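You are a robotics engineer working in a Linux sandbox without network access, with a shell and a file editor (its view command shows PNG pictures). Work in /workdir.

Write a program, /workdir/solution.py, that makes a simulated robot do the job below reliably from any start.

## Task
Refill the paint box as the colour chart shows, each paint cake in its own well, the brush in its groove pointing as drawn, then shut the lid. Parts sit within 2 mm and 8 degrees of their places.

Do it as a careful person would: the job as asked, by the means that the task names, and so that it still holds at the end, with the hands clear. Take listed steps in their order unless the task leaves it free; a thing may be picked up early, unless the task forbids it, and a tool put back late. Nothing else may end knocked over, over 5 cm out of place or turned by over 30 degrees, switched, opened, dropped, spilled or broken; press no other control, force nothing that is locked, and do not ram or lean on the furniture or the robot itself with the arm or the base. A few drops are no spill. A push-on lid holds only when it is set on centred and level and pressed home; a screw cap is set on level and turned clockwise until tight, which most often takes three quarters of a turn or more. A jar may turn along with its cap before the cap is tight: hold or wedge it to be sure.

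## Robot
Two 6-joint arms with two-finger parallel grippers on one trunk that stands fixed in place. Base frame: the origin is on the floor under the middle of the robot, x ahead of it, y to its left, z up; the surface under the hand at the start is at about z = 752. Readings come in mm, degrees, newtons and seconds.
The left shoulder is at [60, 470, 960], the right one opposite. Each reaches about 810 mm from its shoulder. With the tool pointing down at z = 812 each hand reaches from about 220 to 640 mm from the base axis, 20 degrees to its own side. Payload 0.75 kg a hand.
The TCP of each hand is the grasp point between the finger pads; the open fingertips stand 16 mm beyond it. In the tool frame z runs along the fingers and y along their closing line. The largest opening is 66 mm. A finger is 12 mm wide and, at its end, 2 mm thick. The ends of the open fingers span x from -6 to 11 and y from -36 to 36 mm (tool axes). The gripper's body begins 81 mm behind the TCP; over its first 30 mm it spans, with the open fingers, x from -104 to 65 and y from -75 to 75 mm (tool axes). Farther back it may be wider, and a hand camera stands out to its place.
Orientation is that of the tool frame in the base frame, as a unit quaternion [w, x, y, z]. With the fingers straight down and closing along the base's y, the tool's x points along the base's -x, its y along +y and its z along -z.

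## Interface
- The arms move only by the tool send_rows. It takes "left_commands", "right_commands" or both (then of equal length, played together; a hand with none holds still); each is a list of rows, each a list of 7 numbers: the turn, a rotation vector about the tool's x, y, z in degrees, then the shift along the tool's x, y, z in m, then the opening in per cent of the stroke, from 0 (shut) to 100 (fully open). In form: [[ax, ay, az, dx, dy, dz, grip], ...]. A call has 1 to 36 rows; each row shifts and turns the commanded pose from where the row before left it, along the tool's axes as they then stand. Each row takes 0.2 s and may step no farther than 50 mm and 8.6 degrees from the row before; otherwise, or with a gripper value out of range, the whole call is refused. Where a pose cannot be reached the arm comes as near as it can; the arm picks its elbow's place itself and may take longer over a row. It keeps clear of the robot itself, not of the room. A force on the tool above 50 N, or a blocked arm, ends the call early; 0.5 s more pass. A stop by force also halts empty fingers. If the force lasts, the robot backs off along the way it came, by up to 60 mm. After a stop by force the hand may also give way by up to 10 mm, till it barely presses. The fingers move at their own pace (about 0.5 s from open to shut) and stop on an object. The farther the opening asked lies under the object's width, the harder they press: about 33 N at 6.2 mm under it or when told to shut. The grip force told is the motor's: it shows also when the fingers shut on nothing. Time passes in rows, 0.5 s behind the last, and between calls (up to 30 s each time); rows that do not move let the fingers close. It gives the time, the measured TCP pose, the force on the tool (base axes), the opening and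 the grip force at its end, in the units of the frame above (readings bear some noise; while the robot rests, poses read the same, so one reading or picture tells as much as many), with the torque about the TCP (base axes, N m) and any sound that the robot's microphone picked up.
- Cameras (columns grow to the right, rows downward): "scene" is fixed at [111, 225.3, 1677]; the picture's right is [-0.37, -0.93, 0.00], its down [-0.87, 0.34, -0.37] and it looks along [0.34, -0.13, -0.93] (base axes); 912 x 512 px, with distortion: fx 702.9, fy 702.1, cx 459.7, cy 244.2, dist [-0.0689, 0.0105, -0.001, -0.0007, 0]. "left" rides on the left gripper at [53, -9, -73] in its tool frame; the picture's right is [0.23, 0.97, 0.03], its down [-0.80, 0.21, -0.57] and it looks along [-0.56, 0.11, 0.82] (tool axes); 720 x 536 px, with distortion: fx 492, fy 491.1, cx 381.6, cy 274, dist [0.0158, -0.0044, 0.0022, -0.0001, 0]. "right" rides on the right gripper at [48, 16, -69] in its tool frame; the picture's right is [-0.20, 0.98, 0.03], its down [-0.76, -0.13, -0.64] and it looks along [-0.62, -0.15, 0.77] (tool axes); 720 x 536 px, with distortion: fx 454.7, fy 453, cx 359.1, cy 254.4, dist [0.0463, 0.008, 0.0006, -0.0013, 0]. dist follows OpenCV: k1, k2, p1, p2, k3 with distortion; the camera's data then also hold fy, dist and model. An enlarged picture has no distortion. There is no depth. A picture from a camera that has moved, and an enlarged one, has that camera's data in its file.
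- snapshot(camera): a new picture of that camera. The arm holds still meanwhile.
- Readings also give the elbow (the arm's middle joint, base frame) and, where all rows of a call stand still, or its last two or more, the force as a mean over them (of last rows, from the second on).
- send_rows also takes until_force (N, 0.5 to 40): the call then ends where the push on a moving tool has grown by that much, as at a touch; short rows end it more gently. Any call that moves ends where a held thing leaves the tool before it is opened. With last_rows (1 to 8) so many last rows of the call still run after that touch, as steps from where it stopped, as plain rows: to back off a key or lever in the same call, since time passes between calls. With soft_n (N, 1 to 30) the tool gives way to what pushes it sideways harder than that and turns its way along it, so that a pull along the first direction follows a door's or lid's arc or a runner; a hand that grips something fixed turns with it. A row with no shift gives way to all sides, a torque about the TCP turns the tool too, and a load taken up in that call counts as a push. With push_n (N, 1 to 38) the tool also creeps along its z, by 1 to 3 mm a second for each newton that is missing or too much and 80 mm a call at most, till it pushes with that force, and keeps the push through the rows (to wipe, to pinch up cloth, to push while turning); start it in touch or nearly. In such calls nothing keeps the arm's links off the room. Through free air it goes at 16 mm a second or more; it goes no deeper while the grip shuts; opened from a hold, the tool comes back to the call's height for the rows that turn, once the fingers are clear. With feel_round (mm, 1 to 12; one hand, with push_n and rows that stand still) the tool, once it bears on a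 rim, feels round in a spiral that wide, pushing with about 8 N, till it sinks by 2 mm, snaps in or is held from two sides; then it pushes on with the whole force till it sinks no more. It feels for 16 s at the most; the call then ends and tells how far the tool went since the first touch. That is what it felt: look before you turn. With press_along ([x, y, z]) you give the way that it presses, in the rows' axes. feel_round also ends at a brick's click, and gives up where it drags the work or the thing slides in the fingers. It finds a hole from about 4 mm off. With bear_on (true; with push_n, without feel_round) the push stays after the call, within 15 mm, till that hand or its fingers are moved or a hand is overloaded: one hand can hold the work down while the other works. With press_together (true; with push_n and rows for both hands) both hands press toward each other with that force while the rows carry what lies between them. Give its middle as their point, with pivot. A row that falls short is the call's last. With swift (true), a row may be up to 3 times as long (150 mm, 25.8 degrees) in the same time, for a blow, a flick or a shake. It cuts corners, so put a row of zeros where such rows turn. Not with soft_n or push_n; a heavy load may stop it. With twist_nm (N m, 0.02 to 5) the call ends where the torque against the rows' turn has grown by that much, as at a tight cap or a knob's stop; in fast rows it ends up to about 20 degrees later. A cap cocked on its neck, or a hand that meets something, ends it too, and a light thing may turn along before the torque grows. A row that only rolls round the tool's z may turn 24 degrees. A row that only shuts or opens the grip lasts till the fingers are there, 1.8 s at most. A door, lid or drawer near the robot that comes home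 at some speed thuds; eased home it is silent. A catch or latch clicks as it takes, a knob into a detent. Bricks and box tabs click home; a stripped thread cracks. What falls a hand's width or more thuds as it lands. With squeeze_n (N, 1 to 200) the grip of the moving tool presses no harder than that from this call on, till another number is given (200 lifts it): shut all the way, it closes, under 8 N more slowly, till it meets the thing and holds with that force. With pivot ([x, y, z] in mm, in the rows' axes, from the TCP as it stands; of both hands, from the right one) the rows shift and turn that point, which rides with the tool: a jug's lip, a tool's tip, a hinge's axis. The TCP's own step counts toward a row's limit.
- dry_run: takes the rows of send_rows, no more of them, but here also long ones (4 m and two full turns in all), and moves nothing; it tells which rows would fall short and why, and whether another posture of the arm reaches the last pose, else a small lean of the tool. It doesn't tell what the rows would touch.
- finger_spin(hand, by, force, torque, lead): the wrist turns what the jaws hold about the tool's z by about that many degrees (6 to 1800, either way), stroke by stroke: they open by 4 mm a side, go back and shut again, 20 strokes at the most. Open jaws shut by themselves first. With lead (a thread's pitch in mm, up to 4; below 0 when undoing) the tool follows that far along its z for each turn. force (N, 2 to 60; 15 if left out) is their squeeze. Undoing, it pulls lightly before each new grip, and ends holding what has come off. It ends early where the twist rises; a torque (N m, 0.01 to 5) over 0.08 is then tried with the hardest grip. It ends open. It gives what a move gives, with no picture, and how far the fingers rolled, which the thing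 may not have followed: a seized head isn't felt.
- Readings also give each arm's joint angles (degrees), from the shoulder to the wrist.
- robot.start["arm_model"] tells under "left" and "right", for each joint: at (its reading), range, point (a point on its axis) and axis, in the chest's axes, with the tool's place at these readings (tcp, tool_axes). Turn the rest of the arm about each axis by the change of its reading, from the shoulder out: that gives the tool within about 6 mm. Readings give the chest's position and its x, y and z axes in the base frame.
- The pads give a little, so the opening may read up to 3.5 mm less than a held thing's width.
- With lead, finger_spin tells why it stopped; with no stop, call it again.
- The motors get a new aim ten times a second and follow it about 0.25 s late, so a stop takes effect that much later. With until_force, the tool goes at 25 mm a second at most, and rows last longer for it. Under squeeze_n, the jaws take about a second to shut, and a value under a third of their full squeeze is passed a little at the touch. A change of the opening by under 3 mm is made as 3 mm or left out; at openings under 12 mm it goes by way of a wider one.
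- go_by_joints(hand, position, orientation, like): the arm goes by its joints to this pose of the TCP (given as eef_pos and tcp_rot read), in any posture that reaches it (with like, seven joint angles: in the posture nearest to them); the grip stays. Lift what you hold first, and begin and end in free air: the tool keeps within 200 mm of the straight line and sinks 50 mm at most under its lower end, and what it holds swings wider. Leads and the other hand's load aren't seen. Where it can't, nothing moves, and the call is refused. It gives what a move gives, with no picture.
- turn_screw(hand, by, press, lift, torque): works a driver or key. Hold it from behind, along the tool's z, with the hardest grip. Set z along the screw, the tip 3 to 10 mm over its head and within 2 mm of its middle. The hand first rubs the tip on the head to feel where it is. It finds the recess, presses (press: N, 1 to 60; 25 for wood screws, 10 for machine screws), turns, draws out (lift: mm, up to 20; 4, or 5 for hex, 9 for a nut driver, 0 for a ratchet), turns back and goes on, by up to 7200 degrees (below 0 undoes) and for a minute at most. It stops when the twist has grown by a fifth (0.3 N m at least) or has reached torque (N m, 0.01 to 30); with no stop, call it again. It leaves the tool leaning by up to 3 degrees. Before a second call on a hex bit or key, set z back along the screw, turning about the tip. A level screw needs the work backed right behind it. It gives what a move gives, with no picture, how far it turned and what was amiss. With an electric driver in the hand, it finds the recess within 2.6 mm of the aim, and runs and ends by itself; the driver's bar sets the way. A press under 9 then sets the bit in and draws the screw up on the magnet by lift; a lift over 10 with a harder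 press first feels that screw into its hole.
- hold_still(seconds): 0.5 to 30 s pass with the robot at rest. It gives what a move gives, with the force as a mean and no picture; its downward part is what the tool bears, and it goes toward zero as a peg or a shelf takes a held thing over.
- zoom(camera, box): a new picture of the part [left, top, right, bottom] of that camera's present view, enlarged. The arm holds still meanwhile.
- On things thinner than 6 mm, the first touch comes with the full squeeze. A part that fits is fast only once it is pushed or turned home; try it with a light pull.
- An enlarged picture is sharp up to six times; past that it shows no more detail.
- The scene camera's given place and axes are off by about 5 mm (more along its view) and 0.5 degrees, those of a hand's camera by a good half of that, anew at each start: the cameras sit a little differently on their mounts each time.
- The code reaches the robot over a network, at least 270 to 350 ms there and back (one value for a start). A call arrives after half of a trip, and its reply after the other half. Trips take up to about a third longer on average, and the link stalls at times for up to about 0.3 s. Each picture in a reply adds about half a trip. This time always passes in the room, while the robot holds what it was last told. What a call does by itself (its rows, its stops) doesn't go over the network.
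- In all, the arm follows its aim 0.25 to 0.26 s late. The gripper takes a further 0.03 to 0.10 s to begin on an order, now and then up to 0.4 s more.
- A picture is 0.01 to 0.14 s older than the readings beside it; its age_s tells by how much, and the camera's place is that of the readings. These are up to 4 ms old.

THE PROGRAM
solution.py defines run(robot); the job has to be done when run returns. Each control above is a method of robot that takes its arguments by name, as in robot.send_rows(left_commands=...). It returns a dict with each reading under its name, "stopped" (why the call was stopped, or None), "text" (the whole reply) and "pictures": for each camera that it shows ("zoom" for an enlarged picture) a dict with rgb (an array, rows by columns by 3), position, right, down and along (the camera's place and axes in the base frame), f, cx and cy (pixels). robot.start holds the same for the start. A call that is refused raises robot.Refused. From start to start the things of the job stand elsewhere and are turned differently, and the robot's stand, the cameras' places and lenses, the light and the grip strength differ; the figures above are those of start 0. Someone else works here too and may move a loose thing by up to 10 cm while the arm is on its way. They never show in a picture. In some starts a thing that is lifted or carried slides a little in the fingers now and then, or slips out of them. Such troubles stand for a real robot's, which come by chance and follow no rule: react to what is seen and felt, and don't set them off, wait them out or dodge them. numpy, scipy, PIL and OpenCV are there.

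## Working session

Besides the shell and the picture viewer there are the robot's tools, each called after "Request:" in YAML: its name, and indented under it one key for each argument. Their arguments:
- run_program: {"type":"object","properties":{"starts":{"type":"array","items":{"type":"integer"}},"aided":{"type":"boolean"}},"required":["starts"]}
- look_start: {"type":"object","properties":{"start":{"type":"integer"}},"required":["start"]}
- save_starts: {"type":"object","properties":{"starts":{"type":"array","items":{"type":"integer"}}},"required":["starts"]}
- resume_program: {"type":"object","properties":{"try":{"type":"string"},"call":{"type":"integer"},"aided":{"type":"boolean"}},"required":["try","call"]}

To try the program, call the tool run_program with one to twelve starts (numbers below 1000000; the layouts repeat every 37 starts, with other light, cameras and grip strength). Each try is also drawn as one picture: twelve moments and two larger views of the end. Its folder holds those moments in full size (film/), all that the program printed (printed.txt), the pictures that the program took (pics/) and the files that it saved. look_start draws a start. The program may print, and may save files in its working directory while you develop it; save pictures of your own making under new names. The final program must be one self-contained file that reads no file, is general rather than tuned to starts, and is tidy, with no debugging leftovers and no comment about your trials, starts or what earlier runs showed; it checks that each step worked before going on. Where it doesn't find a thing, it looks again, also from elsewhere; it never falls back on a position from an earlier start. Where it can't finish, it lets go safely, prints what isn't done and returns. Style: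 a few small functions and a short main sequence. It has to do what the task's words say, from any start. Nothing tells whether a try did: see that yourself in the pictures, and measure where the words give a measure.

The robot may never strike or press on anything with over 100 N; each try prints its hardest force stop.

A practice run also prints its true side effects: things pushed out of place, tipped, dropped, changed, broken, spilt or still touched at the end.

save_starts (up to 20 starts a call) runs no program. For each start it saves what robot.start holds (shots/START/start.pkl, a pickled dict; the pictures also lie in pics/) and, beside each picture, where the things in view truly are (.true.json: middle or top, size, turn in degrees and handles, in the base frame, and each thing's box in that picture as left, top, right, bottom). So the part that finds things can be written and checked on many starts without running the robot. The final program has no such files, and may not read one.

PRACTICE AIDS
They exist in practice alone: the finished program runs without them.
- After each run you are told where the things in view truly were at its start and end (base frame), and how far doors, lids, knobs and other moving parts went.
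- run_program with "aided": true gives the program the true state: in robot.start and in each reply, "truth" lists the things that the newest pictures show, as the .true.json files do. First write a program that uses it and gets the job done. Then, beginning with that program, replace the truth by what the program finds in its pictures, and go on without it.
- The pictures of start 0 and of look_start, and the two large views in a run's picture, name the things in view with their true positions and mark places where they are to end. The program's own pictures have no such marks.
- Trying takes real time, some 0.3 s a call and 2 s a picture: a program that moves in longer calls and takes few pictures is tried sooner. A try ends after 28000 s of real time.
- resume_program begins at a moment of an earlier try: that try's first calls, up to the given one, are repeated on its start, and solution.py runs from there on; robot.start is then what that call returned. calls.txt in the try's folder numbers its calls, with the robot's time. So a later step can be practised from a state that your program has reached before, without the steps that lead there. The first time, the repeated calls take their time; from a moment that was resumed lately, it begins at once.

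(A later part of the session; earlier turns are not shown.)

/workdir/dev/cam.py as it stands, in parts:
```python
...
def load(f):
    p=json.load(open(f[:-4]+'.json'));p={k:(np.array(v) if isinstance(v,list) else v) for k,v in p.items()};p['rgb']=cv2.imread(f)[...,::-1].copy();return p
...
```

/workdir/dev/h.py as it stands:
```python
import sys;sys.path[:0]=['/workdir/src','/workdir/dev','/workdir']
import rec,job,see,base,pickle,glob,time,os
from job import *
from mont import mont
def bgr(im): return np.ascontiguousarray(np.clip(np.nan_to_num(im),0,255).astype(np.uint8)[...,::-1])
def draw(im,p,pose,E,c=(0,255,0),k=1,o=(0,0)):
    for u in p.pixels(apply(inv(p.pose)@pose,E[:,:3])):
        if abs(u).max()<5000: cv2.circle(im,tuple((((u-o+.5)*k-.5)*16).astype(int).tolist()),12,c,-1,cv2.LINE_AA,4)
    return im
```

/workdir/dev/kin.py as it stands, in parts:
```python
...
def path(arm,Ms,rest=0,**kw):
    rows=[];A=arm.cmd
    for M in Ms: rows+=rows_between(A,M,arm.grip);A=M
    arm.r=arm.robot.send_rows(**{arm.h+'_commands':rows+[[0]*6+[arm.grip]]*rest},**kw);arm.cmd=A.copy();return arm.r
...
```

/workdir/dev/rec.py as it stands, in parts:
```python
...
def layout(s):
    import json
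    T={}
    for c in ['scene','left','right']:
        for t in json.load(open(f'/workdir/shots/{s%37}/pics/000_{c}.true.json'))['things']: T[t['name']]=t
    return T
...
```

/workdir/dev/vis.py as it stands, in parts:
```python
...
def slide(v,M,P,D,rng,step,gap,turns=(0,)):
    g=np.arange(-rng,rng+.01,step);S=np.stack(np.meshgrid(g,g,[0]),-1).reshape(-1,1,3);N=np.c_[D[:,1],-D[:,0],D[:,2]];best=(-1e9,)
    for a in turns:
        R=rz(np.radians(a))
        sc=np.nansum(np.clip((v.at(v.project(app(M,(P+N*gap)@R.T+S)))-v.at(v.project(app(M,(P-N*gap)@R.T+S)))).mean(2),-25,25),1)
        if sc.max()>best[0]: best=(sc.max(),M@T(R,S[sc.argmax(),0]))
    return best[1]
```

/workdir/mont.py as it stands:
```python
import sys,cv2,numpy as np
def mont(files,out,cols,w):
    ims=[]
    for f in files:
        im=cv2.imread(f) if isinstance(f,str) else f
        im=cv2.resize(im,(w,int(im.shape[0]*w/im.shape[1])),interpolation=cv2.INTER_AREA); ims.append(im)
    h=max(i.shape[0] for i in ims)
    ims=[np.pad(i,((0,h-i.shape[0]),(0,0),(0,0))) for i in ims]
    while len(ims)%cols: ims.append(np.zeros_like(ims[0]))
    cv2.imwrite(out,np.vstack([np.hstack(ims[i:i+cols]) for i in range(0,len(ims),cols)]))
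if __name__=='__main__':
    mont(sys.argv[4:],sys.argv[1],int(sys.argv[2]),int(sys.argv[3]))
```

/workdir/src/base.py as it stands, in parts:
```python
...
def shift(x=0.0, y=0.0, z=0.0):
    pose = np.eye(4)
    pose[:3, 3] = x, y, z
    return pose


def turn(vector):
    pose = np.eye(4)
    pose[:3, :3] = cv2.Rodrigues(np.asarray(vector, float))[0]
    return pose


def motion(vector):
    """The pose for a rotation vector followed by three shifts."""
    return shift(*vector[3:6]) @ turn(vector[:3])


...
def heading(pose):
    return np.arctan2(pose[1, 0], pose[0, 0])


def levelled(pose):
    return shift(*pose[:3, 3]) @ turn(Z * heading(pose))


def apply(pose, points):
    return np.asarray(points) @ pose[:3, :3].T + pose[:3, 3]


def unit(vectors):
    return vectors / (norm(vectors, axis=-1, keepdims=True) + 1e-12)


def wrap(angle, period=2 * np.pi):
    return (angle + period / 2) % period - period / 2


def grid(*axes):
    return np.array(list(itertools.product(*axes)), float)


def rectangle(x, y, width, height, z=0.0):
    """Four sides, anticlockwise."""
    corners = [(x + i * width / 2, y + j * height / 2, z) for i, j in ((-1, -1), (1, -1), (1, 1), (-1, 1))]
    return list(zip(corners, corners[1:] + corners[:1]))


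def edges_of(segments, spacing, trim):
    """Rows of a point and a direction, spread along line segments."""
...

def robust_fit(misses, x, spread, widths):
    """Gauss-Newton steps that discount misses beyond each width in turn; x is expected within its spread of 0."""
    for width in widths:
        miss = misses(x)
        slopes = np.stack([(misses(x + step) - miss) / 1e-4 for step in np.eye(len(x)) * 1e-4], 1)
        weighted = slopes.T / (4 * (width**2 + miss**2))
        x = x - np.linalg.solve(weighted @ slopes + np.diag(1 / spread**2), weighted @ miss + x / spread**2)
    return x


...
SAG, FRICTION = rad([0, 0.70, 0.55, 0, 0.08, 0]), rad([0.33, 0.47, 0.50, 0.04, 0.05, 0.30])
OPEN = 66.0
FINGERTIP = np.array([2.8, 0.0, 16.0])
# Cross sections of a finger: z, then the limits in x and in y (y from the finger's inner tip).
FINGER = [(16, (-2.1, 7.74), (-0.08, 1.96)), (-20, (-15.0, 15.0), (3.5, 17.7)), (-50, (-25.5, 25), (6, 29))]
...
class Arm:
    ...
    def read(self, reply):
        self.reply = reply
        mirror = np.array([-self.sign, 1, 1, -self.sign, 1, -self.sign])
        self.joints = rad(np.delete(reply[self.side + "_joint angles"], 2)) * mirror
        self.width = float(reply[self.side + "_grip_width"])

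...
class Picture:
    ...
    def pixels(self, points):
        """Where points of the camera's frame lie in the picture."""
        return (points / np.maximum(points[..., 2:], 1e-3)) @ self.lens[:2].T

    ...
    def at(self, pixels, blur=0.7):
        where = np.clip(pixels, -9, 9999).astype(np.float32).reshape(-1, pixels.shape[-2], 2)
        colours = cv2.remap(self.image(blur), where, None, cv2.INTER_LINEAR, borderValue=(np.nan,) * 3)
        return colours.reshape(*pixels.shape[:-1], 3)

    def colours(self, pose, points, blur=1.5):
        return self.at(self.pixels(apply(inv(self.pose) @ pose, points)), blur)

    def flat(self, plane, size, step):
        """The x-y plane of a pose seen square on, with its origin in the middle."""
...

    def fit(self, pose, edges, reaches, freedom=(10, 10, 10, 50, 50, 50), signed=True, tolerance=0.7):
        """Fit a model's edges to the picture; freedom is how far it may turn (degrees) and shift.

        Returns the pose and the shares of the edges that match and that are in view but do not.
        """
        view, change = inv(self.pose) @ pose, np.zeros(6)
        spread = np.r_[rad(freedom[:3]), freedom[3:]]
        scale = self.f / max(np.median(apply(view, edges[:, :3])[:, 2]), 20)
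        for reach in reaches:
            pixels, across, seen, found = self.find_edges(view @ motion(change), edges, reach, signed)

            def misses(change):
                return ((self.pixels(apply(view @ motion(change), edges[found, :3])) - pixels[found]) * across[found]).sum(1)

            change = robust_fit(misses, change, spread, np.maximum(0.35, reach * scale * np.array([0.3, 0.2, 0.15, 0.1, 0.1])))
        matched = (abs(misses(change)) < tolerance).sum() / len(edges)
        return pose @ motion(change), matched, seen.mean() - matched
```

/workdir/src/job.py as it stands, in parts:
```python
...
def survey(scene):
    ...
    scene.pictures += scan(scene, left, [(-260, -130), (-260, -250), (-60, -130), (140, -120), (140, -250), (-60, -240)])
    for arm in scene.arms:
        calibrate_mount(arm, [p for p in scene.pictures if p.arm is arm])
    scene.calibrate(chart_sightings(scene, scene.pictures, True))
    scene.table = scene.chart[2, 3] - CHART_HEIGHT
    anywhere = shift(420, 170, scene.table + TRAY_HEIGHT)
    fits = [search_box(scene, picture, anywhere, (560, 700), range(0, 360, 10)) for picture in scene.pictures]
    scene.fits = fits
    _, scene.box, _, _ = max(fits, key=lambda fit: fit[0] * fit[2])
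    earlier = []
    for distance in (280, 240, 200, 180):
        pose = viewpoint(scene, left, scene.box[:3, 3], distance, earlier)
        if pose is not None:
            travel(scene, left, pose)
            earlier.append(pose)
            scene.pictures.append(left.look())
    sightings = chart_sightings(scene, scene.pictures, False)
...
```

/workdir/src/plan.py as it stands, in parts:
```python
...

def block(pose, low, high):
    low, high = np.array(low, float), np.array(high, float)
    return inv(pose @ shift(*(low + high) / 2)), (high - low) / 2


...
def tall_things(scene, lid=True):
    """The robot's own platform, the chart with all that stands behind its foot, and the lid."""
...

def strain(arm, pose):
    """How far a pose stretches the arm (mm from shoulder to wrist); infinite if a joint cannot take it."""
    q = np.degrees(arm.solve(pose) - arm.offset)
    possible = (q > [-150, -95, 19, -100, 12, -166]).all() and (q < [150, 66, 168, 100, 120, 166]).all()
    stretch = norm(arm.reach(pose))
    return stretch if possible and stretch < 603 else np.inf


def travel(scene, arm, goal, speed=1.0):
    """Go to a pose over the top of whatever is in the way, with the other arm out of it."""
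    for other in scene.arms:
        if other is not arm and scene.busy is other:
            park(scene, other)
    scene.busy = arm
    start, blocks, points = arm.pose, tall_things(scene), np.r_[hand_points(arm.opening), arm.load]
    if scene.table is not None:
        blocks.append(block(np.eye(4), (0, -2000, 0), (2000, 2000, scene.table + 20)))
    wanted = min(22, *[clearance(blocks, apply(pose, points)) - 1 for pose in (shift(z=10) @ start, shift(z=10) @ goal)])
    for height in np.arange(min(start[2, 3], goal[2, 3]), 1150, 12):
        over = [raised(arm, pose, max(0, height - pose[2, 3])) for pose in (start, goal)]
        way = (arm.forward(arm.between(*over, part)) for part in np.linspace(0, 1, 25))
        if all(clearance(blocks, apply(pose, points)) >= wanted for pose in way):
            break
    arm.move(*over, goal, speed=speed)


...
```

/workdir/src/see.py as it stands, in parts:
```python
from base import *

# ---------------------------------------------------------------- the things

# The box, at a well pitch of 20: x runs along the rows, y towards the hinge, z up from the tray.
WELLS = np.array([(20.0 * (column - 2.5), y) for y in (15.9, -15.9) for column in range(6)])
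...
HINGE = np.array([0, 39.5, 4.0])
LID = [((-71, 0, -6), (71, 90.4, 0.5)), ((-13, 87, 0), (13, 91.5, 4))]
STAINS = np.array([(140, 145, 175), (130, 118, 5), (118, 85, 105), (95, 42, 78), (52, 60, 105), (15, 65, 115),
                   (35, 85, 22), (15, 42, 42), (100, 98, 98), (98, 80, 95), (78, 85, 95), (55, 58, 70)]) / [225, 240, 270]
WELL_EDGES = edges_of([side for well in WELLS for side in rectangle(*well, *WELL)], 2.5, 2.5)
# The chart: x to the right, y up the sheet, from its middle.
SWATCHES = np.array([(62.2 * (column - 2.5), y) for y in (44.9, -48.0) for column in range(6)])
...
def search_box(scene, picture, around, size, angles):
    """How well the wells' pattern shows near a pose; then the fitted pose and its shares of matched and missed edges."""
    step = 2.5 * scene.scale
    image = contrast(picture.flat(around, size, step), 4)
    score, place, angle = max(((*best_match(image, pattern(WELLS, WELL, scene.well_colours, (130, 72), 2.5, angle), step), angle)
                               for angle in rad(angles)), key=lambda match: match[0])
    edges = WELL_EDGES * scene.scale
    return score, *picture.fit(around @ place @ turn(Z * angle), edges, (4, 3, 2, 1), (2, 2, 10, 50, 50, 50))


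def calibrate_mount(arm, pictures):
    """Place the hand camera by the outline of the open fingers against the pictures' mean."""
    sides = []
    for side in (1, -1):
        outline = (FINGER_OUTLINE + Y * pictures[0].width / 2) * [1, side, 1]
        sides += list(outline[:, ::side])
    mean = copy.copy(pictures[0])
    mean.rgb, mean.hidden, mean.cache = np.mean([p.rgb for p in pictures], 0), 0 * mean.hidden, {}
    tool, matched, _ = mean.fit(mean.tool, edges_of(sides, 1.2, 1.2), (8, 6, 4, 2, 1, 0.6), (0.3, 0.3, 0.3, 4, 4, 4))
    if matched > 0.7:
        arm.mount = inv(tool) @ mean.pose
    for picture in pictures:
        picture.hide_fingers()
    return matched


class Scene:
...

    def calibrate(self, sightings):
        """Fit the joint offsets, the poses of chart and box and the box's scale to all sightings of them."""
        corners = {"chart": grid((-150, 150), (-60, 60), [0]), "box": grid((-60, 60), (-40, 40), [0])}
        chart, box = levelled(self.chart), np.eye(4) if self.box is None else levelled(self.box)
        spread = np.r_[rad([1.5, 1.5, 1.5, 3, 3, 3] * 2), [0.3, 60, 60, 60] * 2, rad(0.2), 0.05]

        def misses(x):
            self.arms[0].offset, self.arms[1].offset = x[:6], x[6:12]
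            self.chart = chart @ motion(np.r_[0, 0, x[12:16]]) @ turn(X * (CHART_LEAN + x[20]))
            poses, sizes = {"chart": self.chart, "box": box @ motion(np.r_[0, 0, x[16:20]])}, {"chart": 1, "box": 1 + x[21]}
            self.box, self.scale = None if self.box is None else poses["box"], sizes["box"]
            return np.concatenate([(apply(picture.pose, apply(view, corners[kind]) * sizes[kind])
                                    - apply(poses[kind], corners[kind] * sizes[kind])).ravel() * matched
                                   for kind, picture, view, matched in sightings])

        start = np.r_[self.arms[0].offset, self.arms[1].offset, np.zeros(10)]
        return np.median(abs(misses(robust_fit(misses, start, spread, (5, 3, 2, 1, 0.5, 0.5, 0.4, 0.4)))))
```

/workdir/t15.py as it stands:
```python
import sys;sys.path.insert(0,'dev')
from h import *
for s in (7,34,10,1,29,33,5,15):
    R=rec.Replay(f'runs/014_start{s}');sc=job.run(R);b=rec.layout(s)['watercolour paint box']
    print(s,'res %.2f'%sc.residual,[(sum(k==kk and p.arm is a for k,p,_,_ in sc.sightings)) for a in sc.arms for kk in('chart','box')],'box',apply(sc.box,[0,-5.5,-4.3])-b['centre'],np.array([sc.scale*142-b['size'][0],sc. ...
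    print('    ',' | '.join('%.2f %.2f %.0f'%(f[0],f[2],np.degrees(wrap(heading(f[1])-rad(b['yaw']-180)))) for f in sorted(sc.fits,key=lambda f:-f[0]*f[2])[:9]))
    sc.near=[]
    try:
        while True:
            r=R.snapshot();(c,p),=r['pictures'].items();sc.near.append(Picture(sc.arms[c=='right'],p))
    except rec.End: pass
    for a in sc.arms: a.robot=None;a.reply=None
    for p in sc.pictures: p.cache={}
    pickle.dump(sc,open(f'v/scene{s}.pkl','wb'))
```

View /workdir/v/a.png

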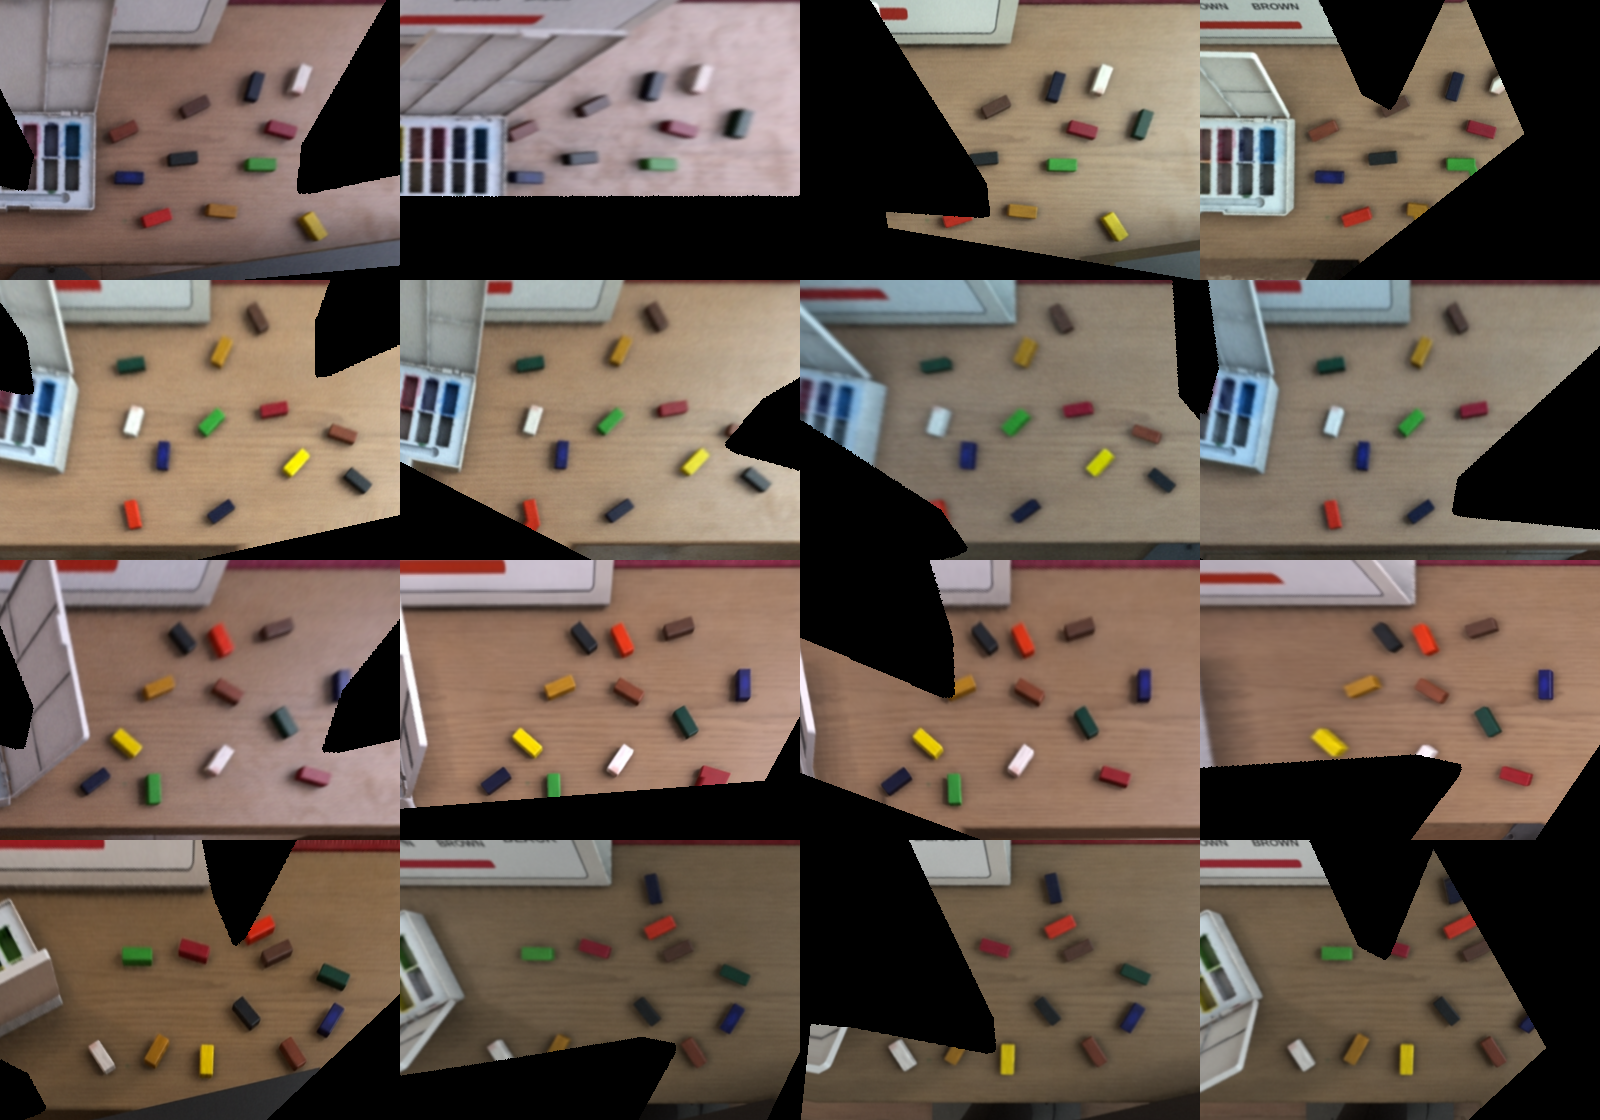

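```bash
cd /workdir && cat > t16.py <<'E'
import sys;sys.path.insert(0,'dev')
from h import *
ims=[];br=[]
for s in (7,34,1,33,15,5):
    sc=pickle.load(open(f'v/scene{s}.pkl','rb'));t=rec.layout(s)
    def best(c):
        return min(sc.near,key=lambda p:norm(apply(p.tool,p.arm.mount[:3,3]+150*unit([16,0,16]-p.arm.mount[:3,3]))-c))
    b=t['pocket paintbrush'];p=best(b['centre'])
    br.append(bgr(p.flat(shift(*b['centre'][:2],sc.table+2.5)@turn(Z*rad(b['yaw'])),(120,28),.15)))
    if s in(7,34,1):
      for n in ('ochre','white','black','light brown'):
        c=np.array(t[n+' paint cake']['centre']);p=best(c);c[2]=sc.table+4
        u=p.pixels(apply(inv(p.pose),c));ims.append(cv2.resize(cv2.getRectSubPix(bgr(p.rgb),(170,128),tuple(u)),(400,300),interpolation=cv2.INTER_CUBIC))
mont(ims,'v/b.png',4,400);mont(br,'v/c.png',2,800);cv2.imwrite('v/a.png',np.vstack([cv2.imread('v/b.png'),cv2.imread('v/c.png')]))
E
python t16.py
```

```text
(no output)
```

View /workdir/v/a.png

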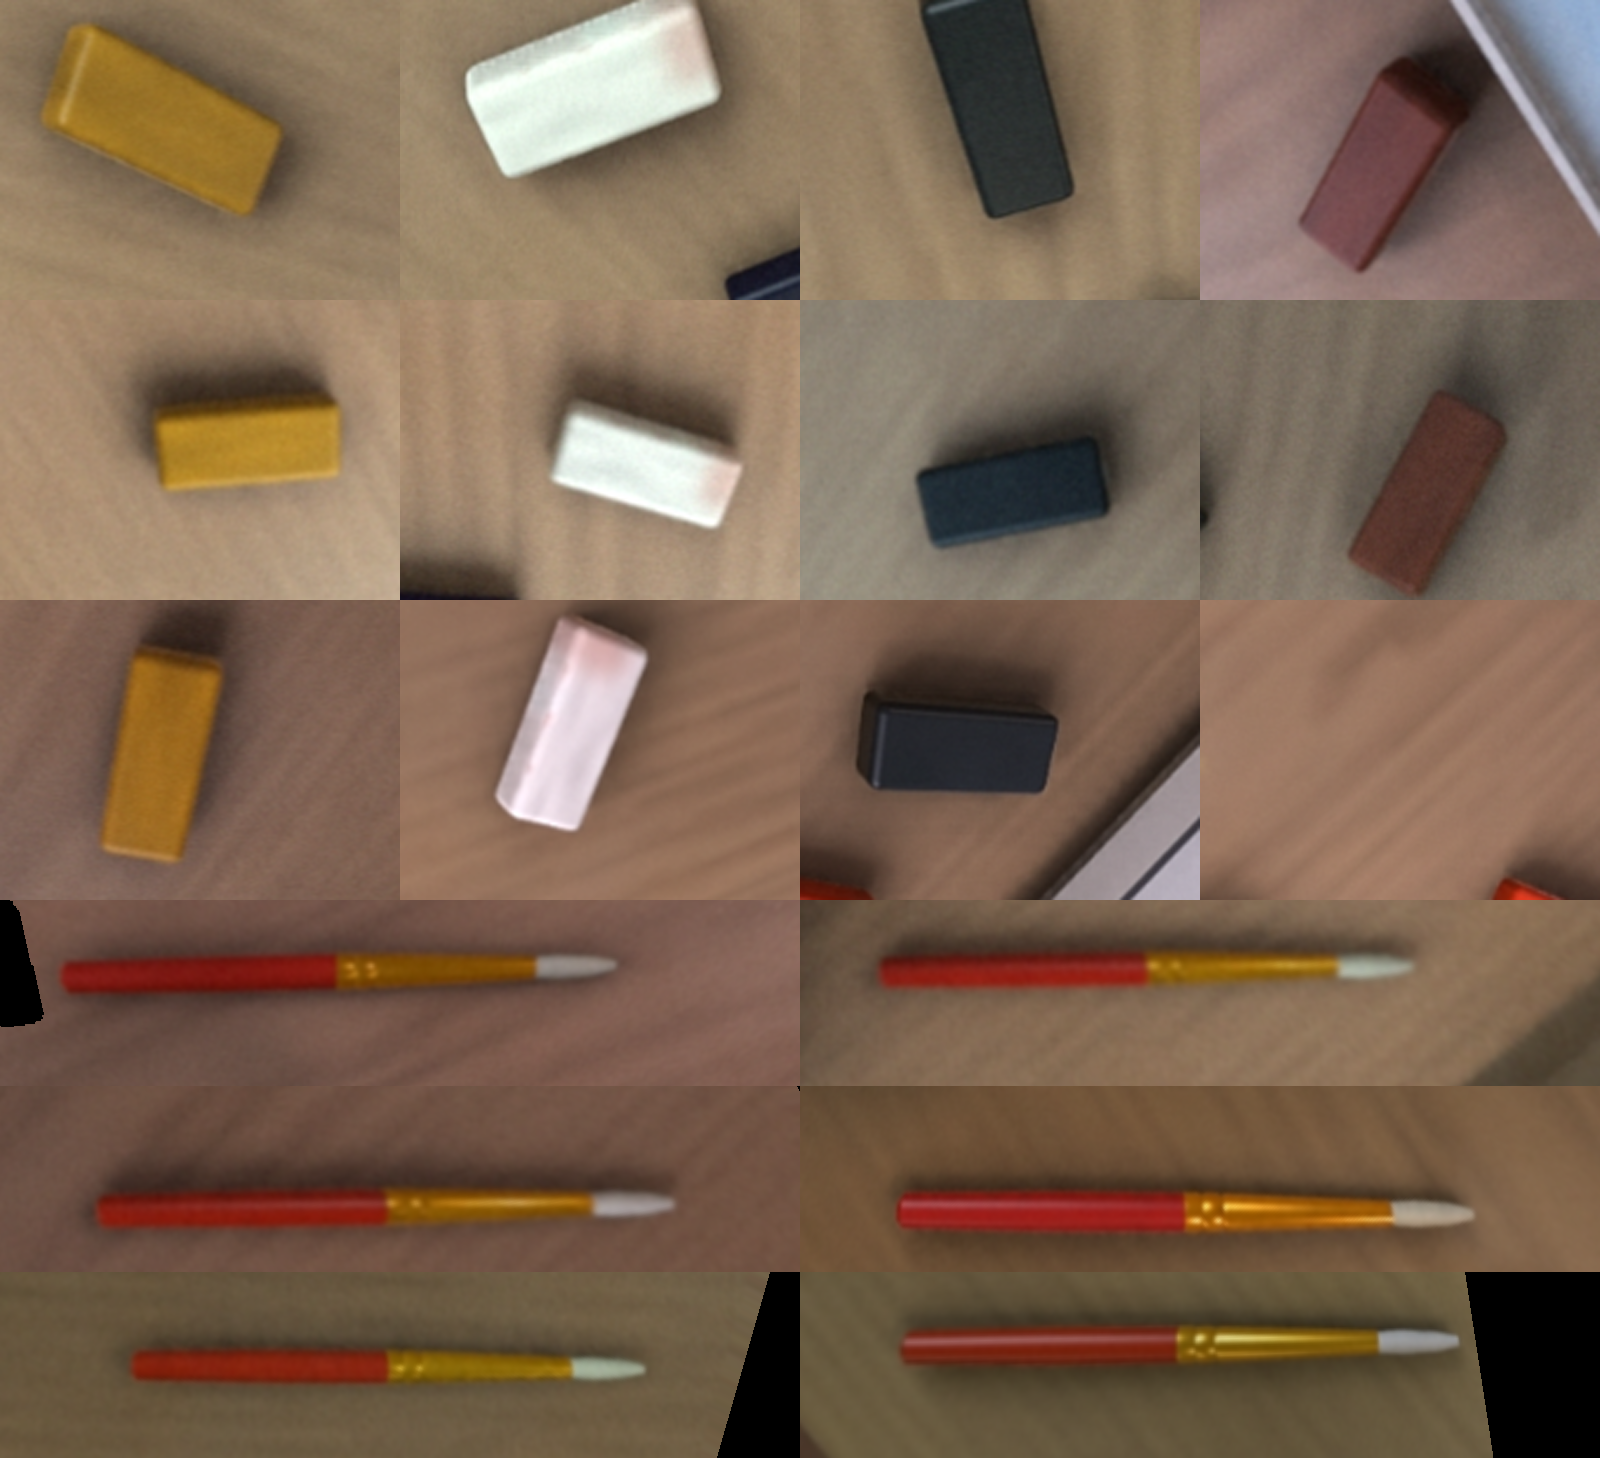

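```bash
cd /workdir && python - <<'E'
s=open('src/base.py').read()
s=s.replace('''    def fit(self, pose''','''    def slide(self, pose, edges, moves, gap=0.5):
        """Of small moves (rows of a rotation vector and shifts), the one that lays the edges on the most colour steps."""
        view = inv(self.pose) @ pose
        start = self.pixels(apply(view, edges[:, :3]))
        across = unit(self.pixels(apply(view, edges[:, :3] + 0.1 * edges[:, 3:])) - start)[:, ::-1] * [-1, 1]
        across *= max(1, gap * self.f / max(view[2, 3], 20))
        points = edges[:, :3] @ Rotation.from_rotvec(-moves[:, :3]).as_matrix() + moves[:, None, 3:]
        pixels = self.pixels(apply(view, points))
        steps = norm(self.at(pixels + across) - self.at(pixels - across), axis=2)
        return pose @ motion(moves[np.nan_to_num(steps / (steps + 15), nan=0.4).sum(1).argmax()])

    def fit(self, pose''')
open('src/base.py','w').write(s)
s=open('src/see.py').read()
s=s.replace("# The chart: x","""CAKE, CAKE_ROUNDING = np.array([12.1, 28.0, 7.5]), 0.8
# The brush: x points to its tip. Handle, ferrule and hairs as (from x, to x), with the radius at each end.
BRUSH = [((-40.85, 2.3), (-0.7, 2.65)), ((-0.7, 2.65), (28.2, 1.7)), ((28.2, 1.7), (36.0, 1.4))]
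BRUSH_RADIUS = 2.65
# The chart: x""")
s=s.replace('''def calibrate_mount''','''def well_colours(scene, picture, box):
    """The colour in each well as a share of the tray's white; NaN where hidden."""
    inside = np.c_[WELLS, np.full(12, -1.5)][:, None] + grid((-3, 0, 3), range(-9, 10, 3), [0])
    walls = picture.colours(box, grid(range(-60, 61, 20), range(-24, 25, 6), [0]) * scene.scale, 0.7)
    return np.median(picture.colours(box, inside * scene.scale), axis=1) / np.nanpercentile(walls, 70, axis=0)


def box_mismatch(scene, picture, box):
    difference = np.sqrt(well_colours(scene, picture, box)) - np.sqrt(scene.well_colours)
    return np.nan_to_num(np.nanmean(norm(difference - 0.6 * difference.mean(1, keepdims=True), axis=1)), nan=1)


def oddness(picture, plane, size, step):
    """How each spot's colour differs from the table round it; a change of shade counts less than one of hue."""
    flat = picture.flat(plane, size, step)
    filled = np.nan_to_num(np.where(np.isnan(flat), np.nanmedian(flat[::4, ::4], axis=(0, 1)), flat))
    ratio = np.log((flat + 20) / (cv2.medianBlur(filled.astype(np.uint8), int(25 / step) * 2 + 1) + np.float32(20)))
    return ratio - 0.6 * ratio.mean(2, keepdims=True)


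def patch(size, angle, step, half, x=0.0):
    """A mask of a turned rectangle, x along its own axis from the mask's middle."""
    xy = np.dstack(np.meshgrid(*[np.arange(-half, half + 1) * step] * 2)) @ turn(Z * angle)[:2, :2]
    return np.clip((np.array(size) / 2 - abs(xy - (x, 0))) / step + 0.5, 0, 1).prod(2).astype(np.float32)


def mean_over(image, mask):
    return cv2.filter2D(image, -1, mask / mask.sum())


def cake_scores(odd, angle, step):
    inner = patch((8, 23), angle, step, 16)
    ring = patch((26, 41), angle, step, 16) - patch((20, 35), angle, step, 16)
    power, colour = (odd**2).sum(2), norm(mean_over(odd, inner), axis=2)
    return colour / (mean_over(np.sqrt(power), ring) + np.sqrt(abs(mean_over(power, inner) - colour**2)) + 0.05)


def brush_scores(odd, angle, step):
    scores = []
    for x, length, hue in ((-21, 36, (0.8, -0.5, -0.3)), (13, 24, (0.45, 0.35, -0.8))):
        tint = odd @ np.float32(hue)
        sides = patch((length, 17), angle, step, 30, x) - patch((length, 11), angle, step, 30, x)
        scores.append(mean_over(np.minimum(tint, 0.5), patch((length, 3), angle, step, 30, x)) - mean_over(abs(tint), sides))
    return np.minimum(*scores) + 0.3 * sum(scores)


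def spot(scene, pictures, plane, size, scorer, angles, count):
    """The places on a plane that look most like a thing, as (score, pose), the best first."""
    step = 1.5
    odd = np.nan_to_num(np.nanmedian([oddness(p, plane, size, step * scene.scale) for p in pictures], axis=0))
    scores = np.array([scorer(odd, angle, step) for angle in angles])
    best, places = scores.max(0), []
    for _ in range(count):
        _, score, _, (x, y) = cv2.minMaxLoc(best)
        offset = ((x, y) - (np.array(best.shape[::-1]) - 1) / 2) * step * scene.scale
        places.append((score, plane @ shift(*offset) @ turn(Z * angles[scores[:, y, x].argmax()])))
        cv2.circle(best, (x, y), 9, 0, -1)
    return places


def cake_edges(size, eye):
    """The edges of a rounded block that show from an eye in its own frame."""
    half, rows = size / 2 - CAKE_ROUNDING, []
    for axis, i, j in itertools.product(range(3), (-1, 1), (-1, 1)):
        outward, way = np.roll([0, i, j], axis), np.eye(3)[axis]
        faces = (eye * outward > half).sum()
        if faces:
            bulge = outward if faces == 2 else np.cross(way, eye - half * outward)
            middle = half * outward + unit(bulge) * np.sign(bulge @ outward) * CAKE_ROUNDING
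            rows.append(edges_of([(middle - half * way, middle + half * way)], 1.0 * faces, 0.7))
    return np.vstack(rows)


def fit_cake(picture, pose, size, span=4.0, depth=0.1):
    """A cake that lies level near a pose: its fitted pose and the share of its edges that match."""
    def edges(pose):
        return cake_edges(size, (inv(pose) @ picture.pose)[:3, 3])

    steps = np.arange(-span, span + 0.1, 0.66)
    pose = picture.slide(pose, edges(pose)[::2], grid([0], [0], rad([-8, -4, 0, 4, 8]), steps, steps, [0]))
    return picture.fit(pose, edges(pose), (1.2, 0.8, 0.6), (0.01, 0.01, 5, 5, 5, depth), signed=False, tolerance=1.0)


def calibrate_mount''')
a=s.index("    edges = WELL_EDGES * scene.scale");b=s.index("def well_colours")
s=s[:a]+'''    edges, freedom = WELL_EDGES * scene.scale, (2, 2, 10, 50, 50, 50)
    pose = picture.fit(around @ place @ turn(Z * angle), edges, (4, 3, 2), freedom)[0]
    alike = [pose @ shift(x * scene.scale) @ turn(Z * flip) for x, flip in grid((0, -20, 20), (0, np.pi))]
    pose = min(alike, key=lambda box: box_mismatch(scene, picture, box))
    return box_mismatch(scene, picture, pose), *picture.fit(pose, edges, (2, 1), freedom)


'''+s[b:]
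s=s.replace("from base import *\n","from base import *\nimport warnings\nwarnings.filterwarnings('ignore', category=RuntimeWarning)\n")
open('src/see.py','w').write(s)
s=open('src/job.py').read()
s=s.replace("key=lambda fit: fit[0] * fit[2]","key=lambda fit: fit[2] - fit[0]")
open('src/job.py','w').write(s)
s=open('t15.py').read()
s=s.replace("-f[0]*f[2])[:9]","f[0]-f[2])[:16:2]")
open('t15.py','w').write(s)
E
python t15.py | sed 's/\.00//g'
cat > t16.py <<'E'
import sys;sys.path.insert(0,'dev')
from h import *
N=['white','yellow','scarlet','crimson','bright blue','dark blue','light green','dark green','ochre','light brown','dark brown','black']
W=[]
for s in (7,34,10,1,29,33,5,15):
    sc=pickle.load(open(f'v/scene{s}.pkl','rb'));t=rec.layout(s);C=np.array([t[n+' paint cake']['centre'] for n in N])
    W+=[well_colours(sc,p,sc.box) for k,p,_,m in sc.sightings if k=='box' and m>.9]
    pl=levelled(sc.chart)@shift(30,-180,0);pl[2,3]=sc.table+5;t0=time.time()
    S=spot(sc,sc.pictures,pl,(900,300),cake_scores,rad(range(0,180,12)),20)
    print(s,' '.join('%.1f%s'%(q,'' if norm((C-M[:3,3])[:,:2],axis=1).min()<14 else 'x') for q,M in S),end=' ; ')
    S=spot(sc,sc.pictures,shift(z=-2)@pl,(900,300),brush_scores,rad(range(0,360,5)),3);b=t['pocket paintbrush']
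    print(' '.join('%.2f(%.0f %.0f)'%(q,norm((b['centre']-M[:3,3])[:2]),np.degrees(wrap(heading(M)-rad(b['yaw'])))) for q,M in S),'%.1fs'%(time.time()-t0))
print((np.nanmedian(W,0)*100).round().astype(int).tolist())
E
python t16.py
```

```text
7 res 0.17 [9, 8, 6, 1] box [-0.30 -5.85  4.58] [ -0.08 135.43  -0.94]
     0.07 0.99 -1 | 0.08 0.85 -1 | 0.06 0.48 -1 | 0.22 0.25 -1 | 0.17 0.16 91 | 0.19 0.12 88 | 0.24 0.10 -89 | 0.35 0.11 -60
34 res 0.27 [9, 13, 4, 4] box [ 5.31 -2.41  4.40] [  0.51 137.23   0.23]
     0.06 0.93 0 | 0.09 0.94 0 | 0.08 0.92 -0 | 0.16 0.88 0 | 0.04 0.72 0 | 0.08 0.68 0 | 0.08 0.42 1 | 0.19 0.21 99
10 res 0.19 [6, 11, 6, 6] box [ 3.62 -1.10  2.56] [ -0.31 135.75   0.50]
     0.06 0.98 1 | 0.07 0.97 1 | 0.06 0.93 0 | 0.07 0.93 0 | 0.06 0.69 0 | 0.10 0.71 0 | 0.06 0.58 1 | 0.22 0.10 -126
1 res 0.24 [8, 12, 6, 1] box [-2.09 -2.71 -0.55] [  0.70 134.60  -0.69]
     0.08 0.97 -1 | 0.09 0.97 -1 | 0.08 0.83 -1 | 0.07 0.76 -1 | 0.06 0.48 -1 | 0.14 0.40 -1 | 0.32 0.34 77 | 0.19 0.15 165
29 res 0.21 [9, 11, 4, 3] box [-4.21 -4.87 -1.32] [  0.33 135.09  -1.03]
     0.05 0.98 -1 | 0.04 0.94 -1 | 0.07 0.90 -1 | 0.06 0.84 -0 | 0.07 0.49 -1 | 0.06 0.37 -1 | 0.16 0.18 -1 | 0.33 0.21 -91
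33 res 0.20 [8, 12, 3, 6] box [0.66 5.01 2.62] [  0.07 134.55   1.17]
     0.07 0.98 1 | 0.07 0.97 1 | 0.08 0.95 1 | 0.09 0.95 1 | 0.07 0.91 1 | 0.12 0.78 1 | 0.05 0.42 1 | 0.07 0.37 2
5 res 0.28 [9, 13, 6, 4] box [-3.64 -1.65  2.66] [ -0.14 134.57  -0.06]
     0.09 0.99 0 | 0.09 0.99 -0 | 0.09 0.96 -0 | 0.06 0.93 -0 | 0.10 0.89 0 | 0.06 0.68 -0 | 0.15 0.57 -0 | 0.24 0.17 -114
15 res 0.17 [8, 13, 4, 5] box [ 0.78 -1.22  0.22] [  0.63 135.09   0.80]
     0.07 0.99 1 | 0.07 0.98 1 | 0.08 0.95 1 | 0.08 0.93 1 | 0.07 0.87 1 | 0.05 0.66 1 | 0.06 0.46 1 | 0.25 0.15 -57
7 4.9 4.7 4.2 3.7 3.6 3.5 3.0 2.3 2.3 2.2 1.8x 1.8x 1.7 1.7x 1.7x 1.7x 1.7x 1.7x 1.6x 1.6 ; 0.69(13 1) 0.45(28 -4) 0.39(4 1) 2.7s
34 4.8 4.6 4.5 4.5 4.3 4.2 4.1 3.5 3.3 3.1 2.4x 2.3 2.2 2.0x 1.8x 1.7x 1.5x 1.5x 1.5x 1.4x ; 0.70(10 1) 0.45(24 -4) 0.34(6 -4) 3.2s
10 5.1 4.7 4.7 4.0 3.9 3.9 3.7 3.7 3.3 3.2 3.0 2.4 2.2x 1.9x 1.9x 1.9x 1.8x 1.8x 1.7x 1.5x ; 0.53(2 0) 0.48(225 -70) 0.47(245 110) 3.3s
1 5.3 5.0 3.8 3.8 3.7 3.5 3.5 3.4 3.0 2.5x 2.3 2.1x 2.0 1.8x 1.8x 1.7x 1.7x 1.7 1.6x 1.6x ; 0.69(6 -3) 0.49(18 2) 0.38(343 -43) 2.6s
29 5.0 4.4 4.3 4.2 3.7 3.6 3.5 2.9 2.6x 2.5 2.4x 2.2 2.1 2.0x 1.9x 1.8x 1.8x 1.8x 1.7x 1.6x ; 0.23(2 -3) 0.19(14 -3) 0.15(129 47) 2.6s
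33 6.1 4.2 4.2 4.1 4.1 4.1 3.9 3.7 3.6 2.9 1.9x 1.7x 1.7 1.7x 1.5 1.5x 1.5x 1.4x 1.4x 1.4x ; 0.75(6 1) 0.47(20 1) 0.36(13 1) 2.7s
5 5.4 5.2 4.4 4.3 4.2 4.1 4.1 2.7 2.4 1.9 1.9 1.9 1.8x 1.7x 1.6x 1.6x 1.5x 1.4x 1.4x 1.3x ; 0.68(5 1) 0.51(351 -129) 0.44(339 51) 2.5s
15 4.9 4.5 4.4 4.4 4.1 4.1 3.6 3.6 3.0 2.7 2.5 2.3x 2.2x 2.0x 1.9x 1.9x 1.9x 1.9x 1.9x 1.8x ; 0.70(333 -178) 0.69(321 -178) 0.69(311 2) 3.4s
[[45, 43, 42], [42, 37, 7], [44, 32, 29], [38, 22, 25], [25, 26, 33], [11, 22, 33], [17, 31, 14], [11, 18, 16], [40, 37, 30], [40, 34, 32], [34, 33, 32], [28, 28, 29]]
```

```bash
cd /workdir && python - <<'E'
s=open('src/see.py').read()
a=s.index("STAINS = ");b=s.index("WELL_EDGES = ")
s=s[:a]+'''STAINS = np.array([(45, 43, 42), (42, 37, 7), (44, 32, 29), (38, 22, 25), (25, 26, 33), (11, 22, 33),
                   (17, 31, 14), (11, 18, 16), (40, 37, 30), (40, 34, 32), (34, 33, 32), (28, 28, 29)]) / 100
'''+s[b:]
s=s.replace("HINGE = ","SHELL = ((-71.5, -50.8, -13), (71.5, 40, 4))\nHINGE = ")
s=s.replace('''def oddness(picture, plane, size, step):
    """How each spot's colour differs from the table round it; a change of shade counts less than one of hue."""
    flat = picture.flat(plane, size, step)
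''','''def oddness(scene, picture, plane, size, step):
    """How each spot's colour differs from the table round it; a change of shade counts less than one of hue."""
    flat, eye = picture.flat(plane, size, step), (inv(plane) @ picture.pose)[:3, 3]
    for block in [PLATFORM, scene.chart_block(), scene.shell_block(), scene.lid_blocks()[0]]:
        rays = apply(inv(plane), block.corners) - eye
        covered = eye[:2] + rays[:, :2] * eye[2] / np.clip(-rays[:, 2:], 5, eye[2])
        hull = cv2.convexHull((covered / step + np.array(flat.shape[1::-1]) / 2).astype(np.int32))
        cv2.polylines(cv2.fillConvexPoly(flat, hull, (np.nan,) * 3), [hull], True, (np.nan,) * 3, 3)
''')
s=s.replace("oddness(p, plane","oddness(scene, p, plane")
s=s.replace('''    def calibrate(self''','''    def chart_block(self):
        return Block(self.chart, (-214, -158, -20), (214, 154, 3))

    def shell_block(self):
        return Block(self.box, *np.array(SHELL) * self.scale)

    def lid_frame(self, angle):
        """y runs from the hinge to the lid's free edge, z out of its inner face."""
        return self.box @ shift(*HINGE * self.scale) @ turn(X * (np.pi - angle))

    def lid_blocks(self):
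        return [Block(self.lid_frame(self.lid), *np.array(limits) * self.scale) for limits in LID]

    def calibrate(self''')
open('src/see.py','w').write(s)
s=open('src/base.py').read()
s=s.replace('''def robust_fit''','''class Block:
    """A cuboid between two corners given in the frame of a pose."""

    def __init__(self, pose, low, high):
        self.corners = apply(pose, grid(*zip(low, high)))
        self.to_middle, self.half = shift(*-np.add(low, high) / 2) @ inv(pose), np.subtract(high, low) / 2

    def distances(self, points):
        beyond = abs(apply(self.to_middle, points)) - self.half
        return norm(np.maximum(beyond, 0), axis=-1) + np.minimum(beyond.max(-1), 0)


def clearance(blocks, points):
    return min([block.distances(points).min() for block in blocks], default=np.inf)


def robust_fit''')
s=s.replace("OPEN = 66.0\n","OPEN = 66.0\nPLATFORM = Block(np.eye(4), (-400, -700, 700), (166, 700, 848))\n")
open('src/base.py','w').write(s)
s=open('src/plan.py').read()
a=s.index("def block(");b=s.index("def strain")
s=s[:a]+'''def tall_things(scene):
    """The robot's own platform, the chart with all that stands behind it, and the lid."""
    blocks = [PLATFORM]
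    if scene.chart is not None:
        blocks += [scene.chart_block(), Block(levelled(scene.chart), (-900, -10, -200), (900, 500, -25))]
    return blocks if scene.box is None else blocks + scene.lid_blocks()


'''+s[b:]
s=s.replace("append(block(","append(Block(")
open('src/plan.py','w').write(s)
E
cat >> dev/h.py <<'E'
N=['white','yellow','scarlet','crimson','bright blue','dark blue','light green','dark green','ochre','light brown','dark brown','black']
E
cat > t16.py <<'E'
import sys;sys.path.insert(0,'dev')
from h import *
OUT={}
for s in (7,34,10,1,29,33,5,15):
    sc=pickle.load(open(f'v/scene{s}.pkl','rb'));t=rec.layout(s);C=np.array([t[n+' paint cake']['centre'] for n in N])
    pl=levelled(sc.chart)@shift(30,-180,0);pl[2,3]=sc.table+5;t0=time.time()
    S=spot(sc,sc.pictures,pl,(900,300),cake_scores,rad(range(0,180,12)),16);txt=[];obs=[]
    for q,M in S:
        M[2,3]=sc.table+CAKE[2]/2*sc.scale;d=norm((C-M[:3,3])[:,:2],axis=1);ms=[]
        for p in sc.pictures+sc.near:
            if np.isnan(p.colours(M,grid((-9,9),(-17,17),[0]))).any(): continue
            F,a,b=fit_cake(p,M,CAKE*sc.scale);ms.append(a)
            if d.min()<14 and a>.5: obs.append((d.argmin(),p.arm.side,p in sc.near,a,np.median(p.colours(F,grid((-2.5,0,2.5),range(-9,10,3),[3.7]),.7),0),np.nanmedian(p.colours(F,edges_of(rectangle(0,0,40,56,-3.7),4,0)[:,:3]),0),unit(p.pose[:3,3]-F[:3,3])))
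        txt.append('%.1f/%.2f%s'%(q,np.median(ms),'' if d.min()<14 else 'x'))
    print(s,' '.join(txt[7:]),end=' ; ')
    S=spot(sc,sc.pictures,shift(z=-2)@pl,(900,300),brush_scores,rad(range(0,360,5)),2);b=t['pocket paintbrush']
    print(' '.join('%.2f(%.0f %.0f)'%(q,norm((b['centre']-M[:3,3])[:2]),np.degrees(wrap(heading(M)-rad(b['yaw'])))) for q,M in S),'%.1fs'%(time.time()-t0))
    pal=[(p.arm.side,np.median(p.at(p.pixels(apply(v,np.c_[SWATCHES,np.zeros(12)][:,None]+grid((-10,0,10),range(-12,25,6),[0]))),1.5),1),np.nanmedian(p.at(p.pixels(apply(v,grid(np.arange(-2,3)*62.2,(-60,-40,30,60),[0])))),0)) for k,p,v,m in sc.sightings if k=='chart']
    OUT[s]=(obs,pal)
pickle.dump(OUT,open('v/col.pkl','wb'))
E
python t16.py; cat > t17.py <<'E'
import sys;sys.path.insert(0,'dev')
from h import *
OUT=pickle.load(open('v/col.pkl','rb'))
f=lambda c:'%d,%d,%d'%tuple(c)
for s in (7,33):
    obs,pal=OUT[s]
    for side in('left','right'):
        print(s,side,'white',' '.join(f(w) for a,_,w in pal if a==side))
        P=np.nanmedian([c for a,c,_ in pal if a==side],0)
        for i in (0,3,4,5,7,9,10,11): print('  ',N[i],f(P[i]),':',' '.join(f(o[4])+'/'+'%d'%o[5].mean()+'n'*o[2] for o in sorted([o for o in obs if o[0]==i and o[1]==side],key=lambda o:o[4].sum())[::2][:5]))
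E
python t17.py
```

```text
7 2.3/0.55 2.3/0.73 2.2/0.52 1.8/0.63 1.6/0.19x 1.6/0.40x 1.6/0.42x 1.6/0.41x 1.6/0.32x ; 0.69(13 1) 0.44(28 -4) 5.3s
34 3.5/0.65 3.3/0.69 3.1/0.73 2.3/0.67 2.3/0.46x 2.3/0.28x 2.2/0.50 2.1/0.40x 2.1/0.32x ; 0.69(10 1) 0.45(24 -4) 6.5s
10 3.7/0.67 3.2/0.71 3.2/0.56 3.0/0.62 2.6/0.45x 2.4/0.56 1.7/0.40x 1.7/0.48x 1.5/0.17x ; 0.57(2 0) 0.34(15 0) 5.8s
1 3.4/0.55 3.1/0.65 2.5/0.63 2.2/0.41x 2.0/0.70 1.8/0.43x 1.8/0.41x 1.7/0.41x 1.7/0.41x ; 0.69(6 -3) 0.50(18 2) 5.8s
29 3.0/0.64 2.5/0.60 2.4/0.29x 2.2/0.66 2.2/0.75 1.9/0.41x 1.9/0.43x 1.8/0.38x 1.7/0.42x ; 0.61(5 -3) 0.40(10 -3) 4.7s
33 3.6/0.80 3.5/0.58 2.9/0.63 1.8/0.27x 1.7/0.24x 1.7/0.17x 1.7/0.60 1.7/0.17x 1.7/0.19x ; 0.75(6 1) 0.46(20 1) 4.2s
5 2.7/0.73 2.3/0.76 1.9/0.60 1.9/0.48 1.9/0.59 1.6/0.33x 1.6/0.33x 1.5/0.50x 1.5/0.47x ; 0.68(5 1) 0.44(19 1) 5.4s
15 3.6/0.57 2.8/0.54 2.7/0.62 2.5/0.62 2.2/0.38x 2.0/0.44x 2.0/0.36x 1.9/0.51x 1.7/0.34x ; 0.68(4 2) 0.51(18 177) 5.7s
7 left white 175,171,182 161,156,165 166,160,169 165,160,168 167,161,170 159,154,164 157,152,162 164,160,167 177,172,182
   white 168,155,157 : 215,208,219/141 239,230,242/198n
   crimson 101,29,40 : 135,67,87/136 183,138,163/191nTraceback (most recent call last):
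  File "/workdir/t17.py", line 10, in <module>
    for i in (0,3,4,5,7,9,10,11): print('  ',N[i],f(P[i]),':',' '.join(f(o[4])+'/'+'%d'%o[5].mean()+'n'*o[2] for o in sorted([o for o in obs if o[0]==i and o[1]==side],key=lambda o:o[4].sum())[::2][:5]))
                                                  ~^^^^^^
  File "/workdir/t17.py", line 4, in <lambda>
    f=lambda c:'%d,%d,%d'%tuple(c)
               ~~~~~~~~~~^~~~~~~~~
ValueError: cannot convert float NaN to integer
```

```bash
cd /workdir && sed -i "s/%tuple(c)/%tuple(np.nan_to_num(c))/" t17.py && python t17.py; cat > t18.py <<'E'
import sys;sys.path.insert(0,'dev')
from h import *
ims=[]
for s in (7,34,29,5):
    sc=pickle.load(open(f'v/scene{s}.pkl','rb'))
    pl=levelled(sc.chart)@shift(30,-180,0);pl[2,3]=sc.table+5
    odd=np.nan_to_num(np.nanmedian([oddness(sc,p,pl,(900,300),1.5*sc.scale) for p in sc.pictures],axis=0));im=bgr(128+odd*200)
    for q,M in spot(sc,sc.pictures,pl,(900,300),cake_scores,rad(range(0,180,12)),16):
        u=(inv(pl)@M)[:2,3]/1.5/sc.scale+np.array(im.shape[1::-1])/2;cv2.circle(im,tuple(u.astype(int).tolist()),14,(0,0,0))
    ims.append(im[::-1])
mont(ims,'v/a.png',2,750)
E
python t18.py
```

```text
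7 left white 175,171,182 161,156,165 166,160,169 165,160,168 167,161,170 159,154,164 157,152,162 164,160,167 177,172,182
   white 168,155,157 : 215,208,219/141 239,230,242/198n
   crimson 101,29,40 : 135,67,87/136 183,138,163/191n
   bright blue 0,0,0 : 21,28,78/100n 35,41,89/111n
   dark blue 24,25,38 : 50,54,73/124 117,121,140/173
   dark green 26,41,36 : 127,138,149/182
   light brown 87,46,38 : 99,49,42/104 112,71,75/133n 134,105,116/153
   dark brown 62,43,40 : 67,45,43/103n 115,102,111/154 126,118,131/165
   black 31,32,35 : 28,31,36/98n 104,109,124/159
7 right white 179,193,185 191,206,198 192,206,198 189,203,193 181,194,185 188,202,194
   white 181,186,170 : 230,242,229/139 239,252,240/139
   crimson 105,39,42 : 128,41,53/130 132,46,58/134 143,62,73/149
   bright blue 34,37,65 : 30,36,88/119 41,46,90/120n 70,71,98/122n
   dark blue 33,37,47 : 33,36,50/123n 31,38,56/130 44,46,57/127n
   dark green 34,55,45 : 73,104,96/162
   light brown 95,60,45 : 100,59,45/114n 111,78,65/119n
   dark brown 70,56,47 : 86,66,54/133 82,63,52/128
   black 37,41,42 : 35,41,42/122
33 left white 164,155,149 156,146,141 167,159,152 160,151,144 174,164,158 168,159,152 175,165,159 173,163,157
   white 169,151,139 : 181,168,162/74
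   crimson 96,24,34 : 122,27,35/86 126,27,35/89 149,99,105/119
   bright blue 28,28,52 : 39,42,97/98
   dark blue 0,0,0 : 29,31,49/83 62,64,74/97
   dark green 27,42,32 : 29,59,48/99
   light brown 89,43,35 : 110,57,42/91
   dark brown 65,42,37 : 
   black 33,32,31 : 34,34,37/94
33 right white 164,168,166 150,152,151 159,163,161
   white 158,154,147 : 161,163,160/69 180,181,178/77
   crimson 90,30,43 : 101,28,39/83 109,30,42/90
   bright blue 27,30,52 : 24,29,77/81 42,49,89/93n
   dark blue 27,29,39 : 21,24,40/80n 22,25,41/82 27,30,47/89
   dark green 25,39,31 : 23,49,40/85
   light brown 79,45,41 : 89,52,43/86n 95,55,45/89
   dark brown 59,43,40 : 
   black 29,32,33 : 28,31,32/84 32,35,37/91 33,37,40/87
```

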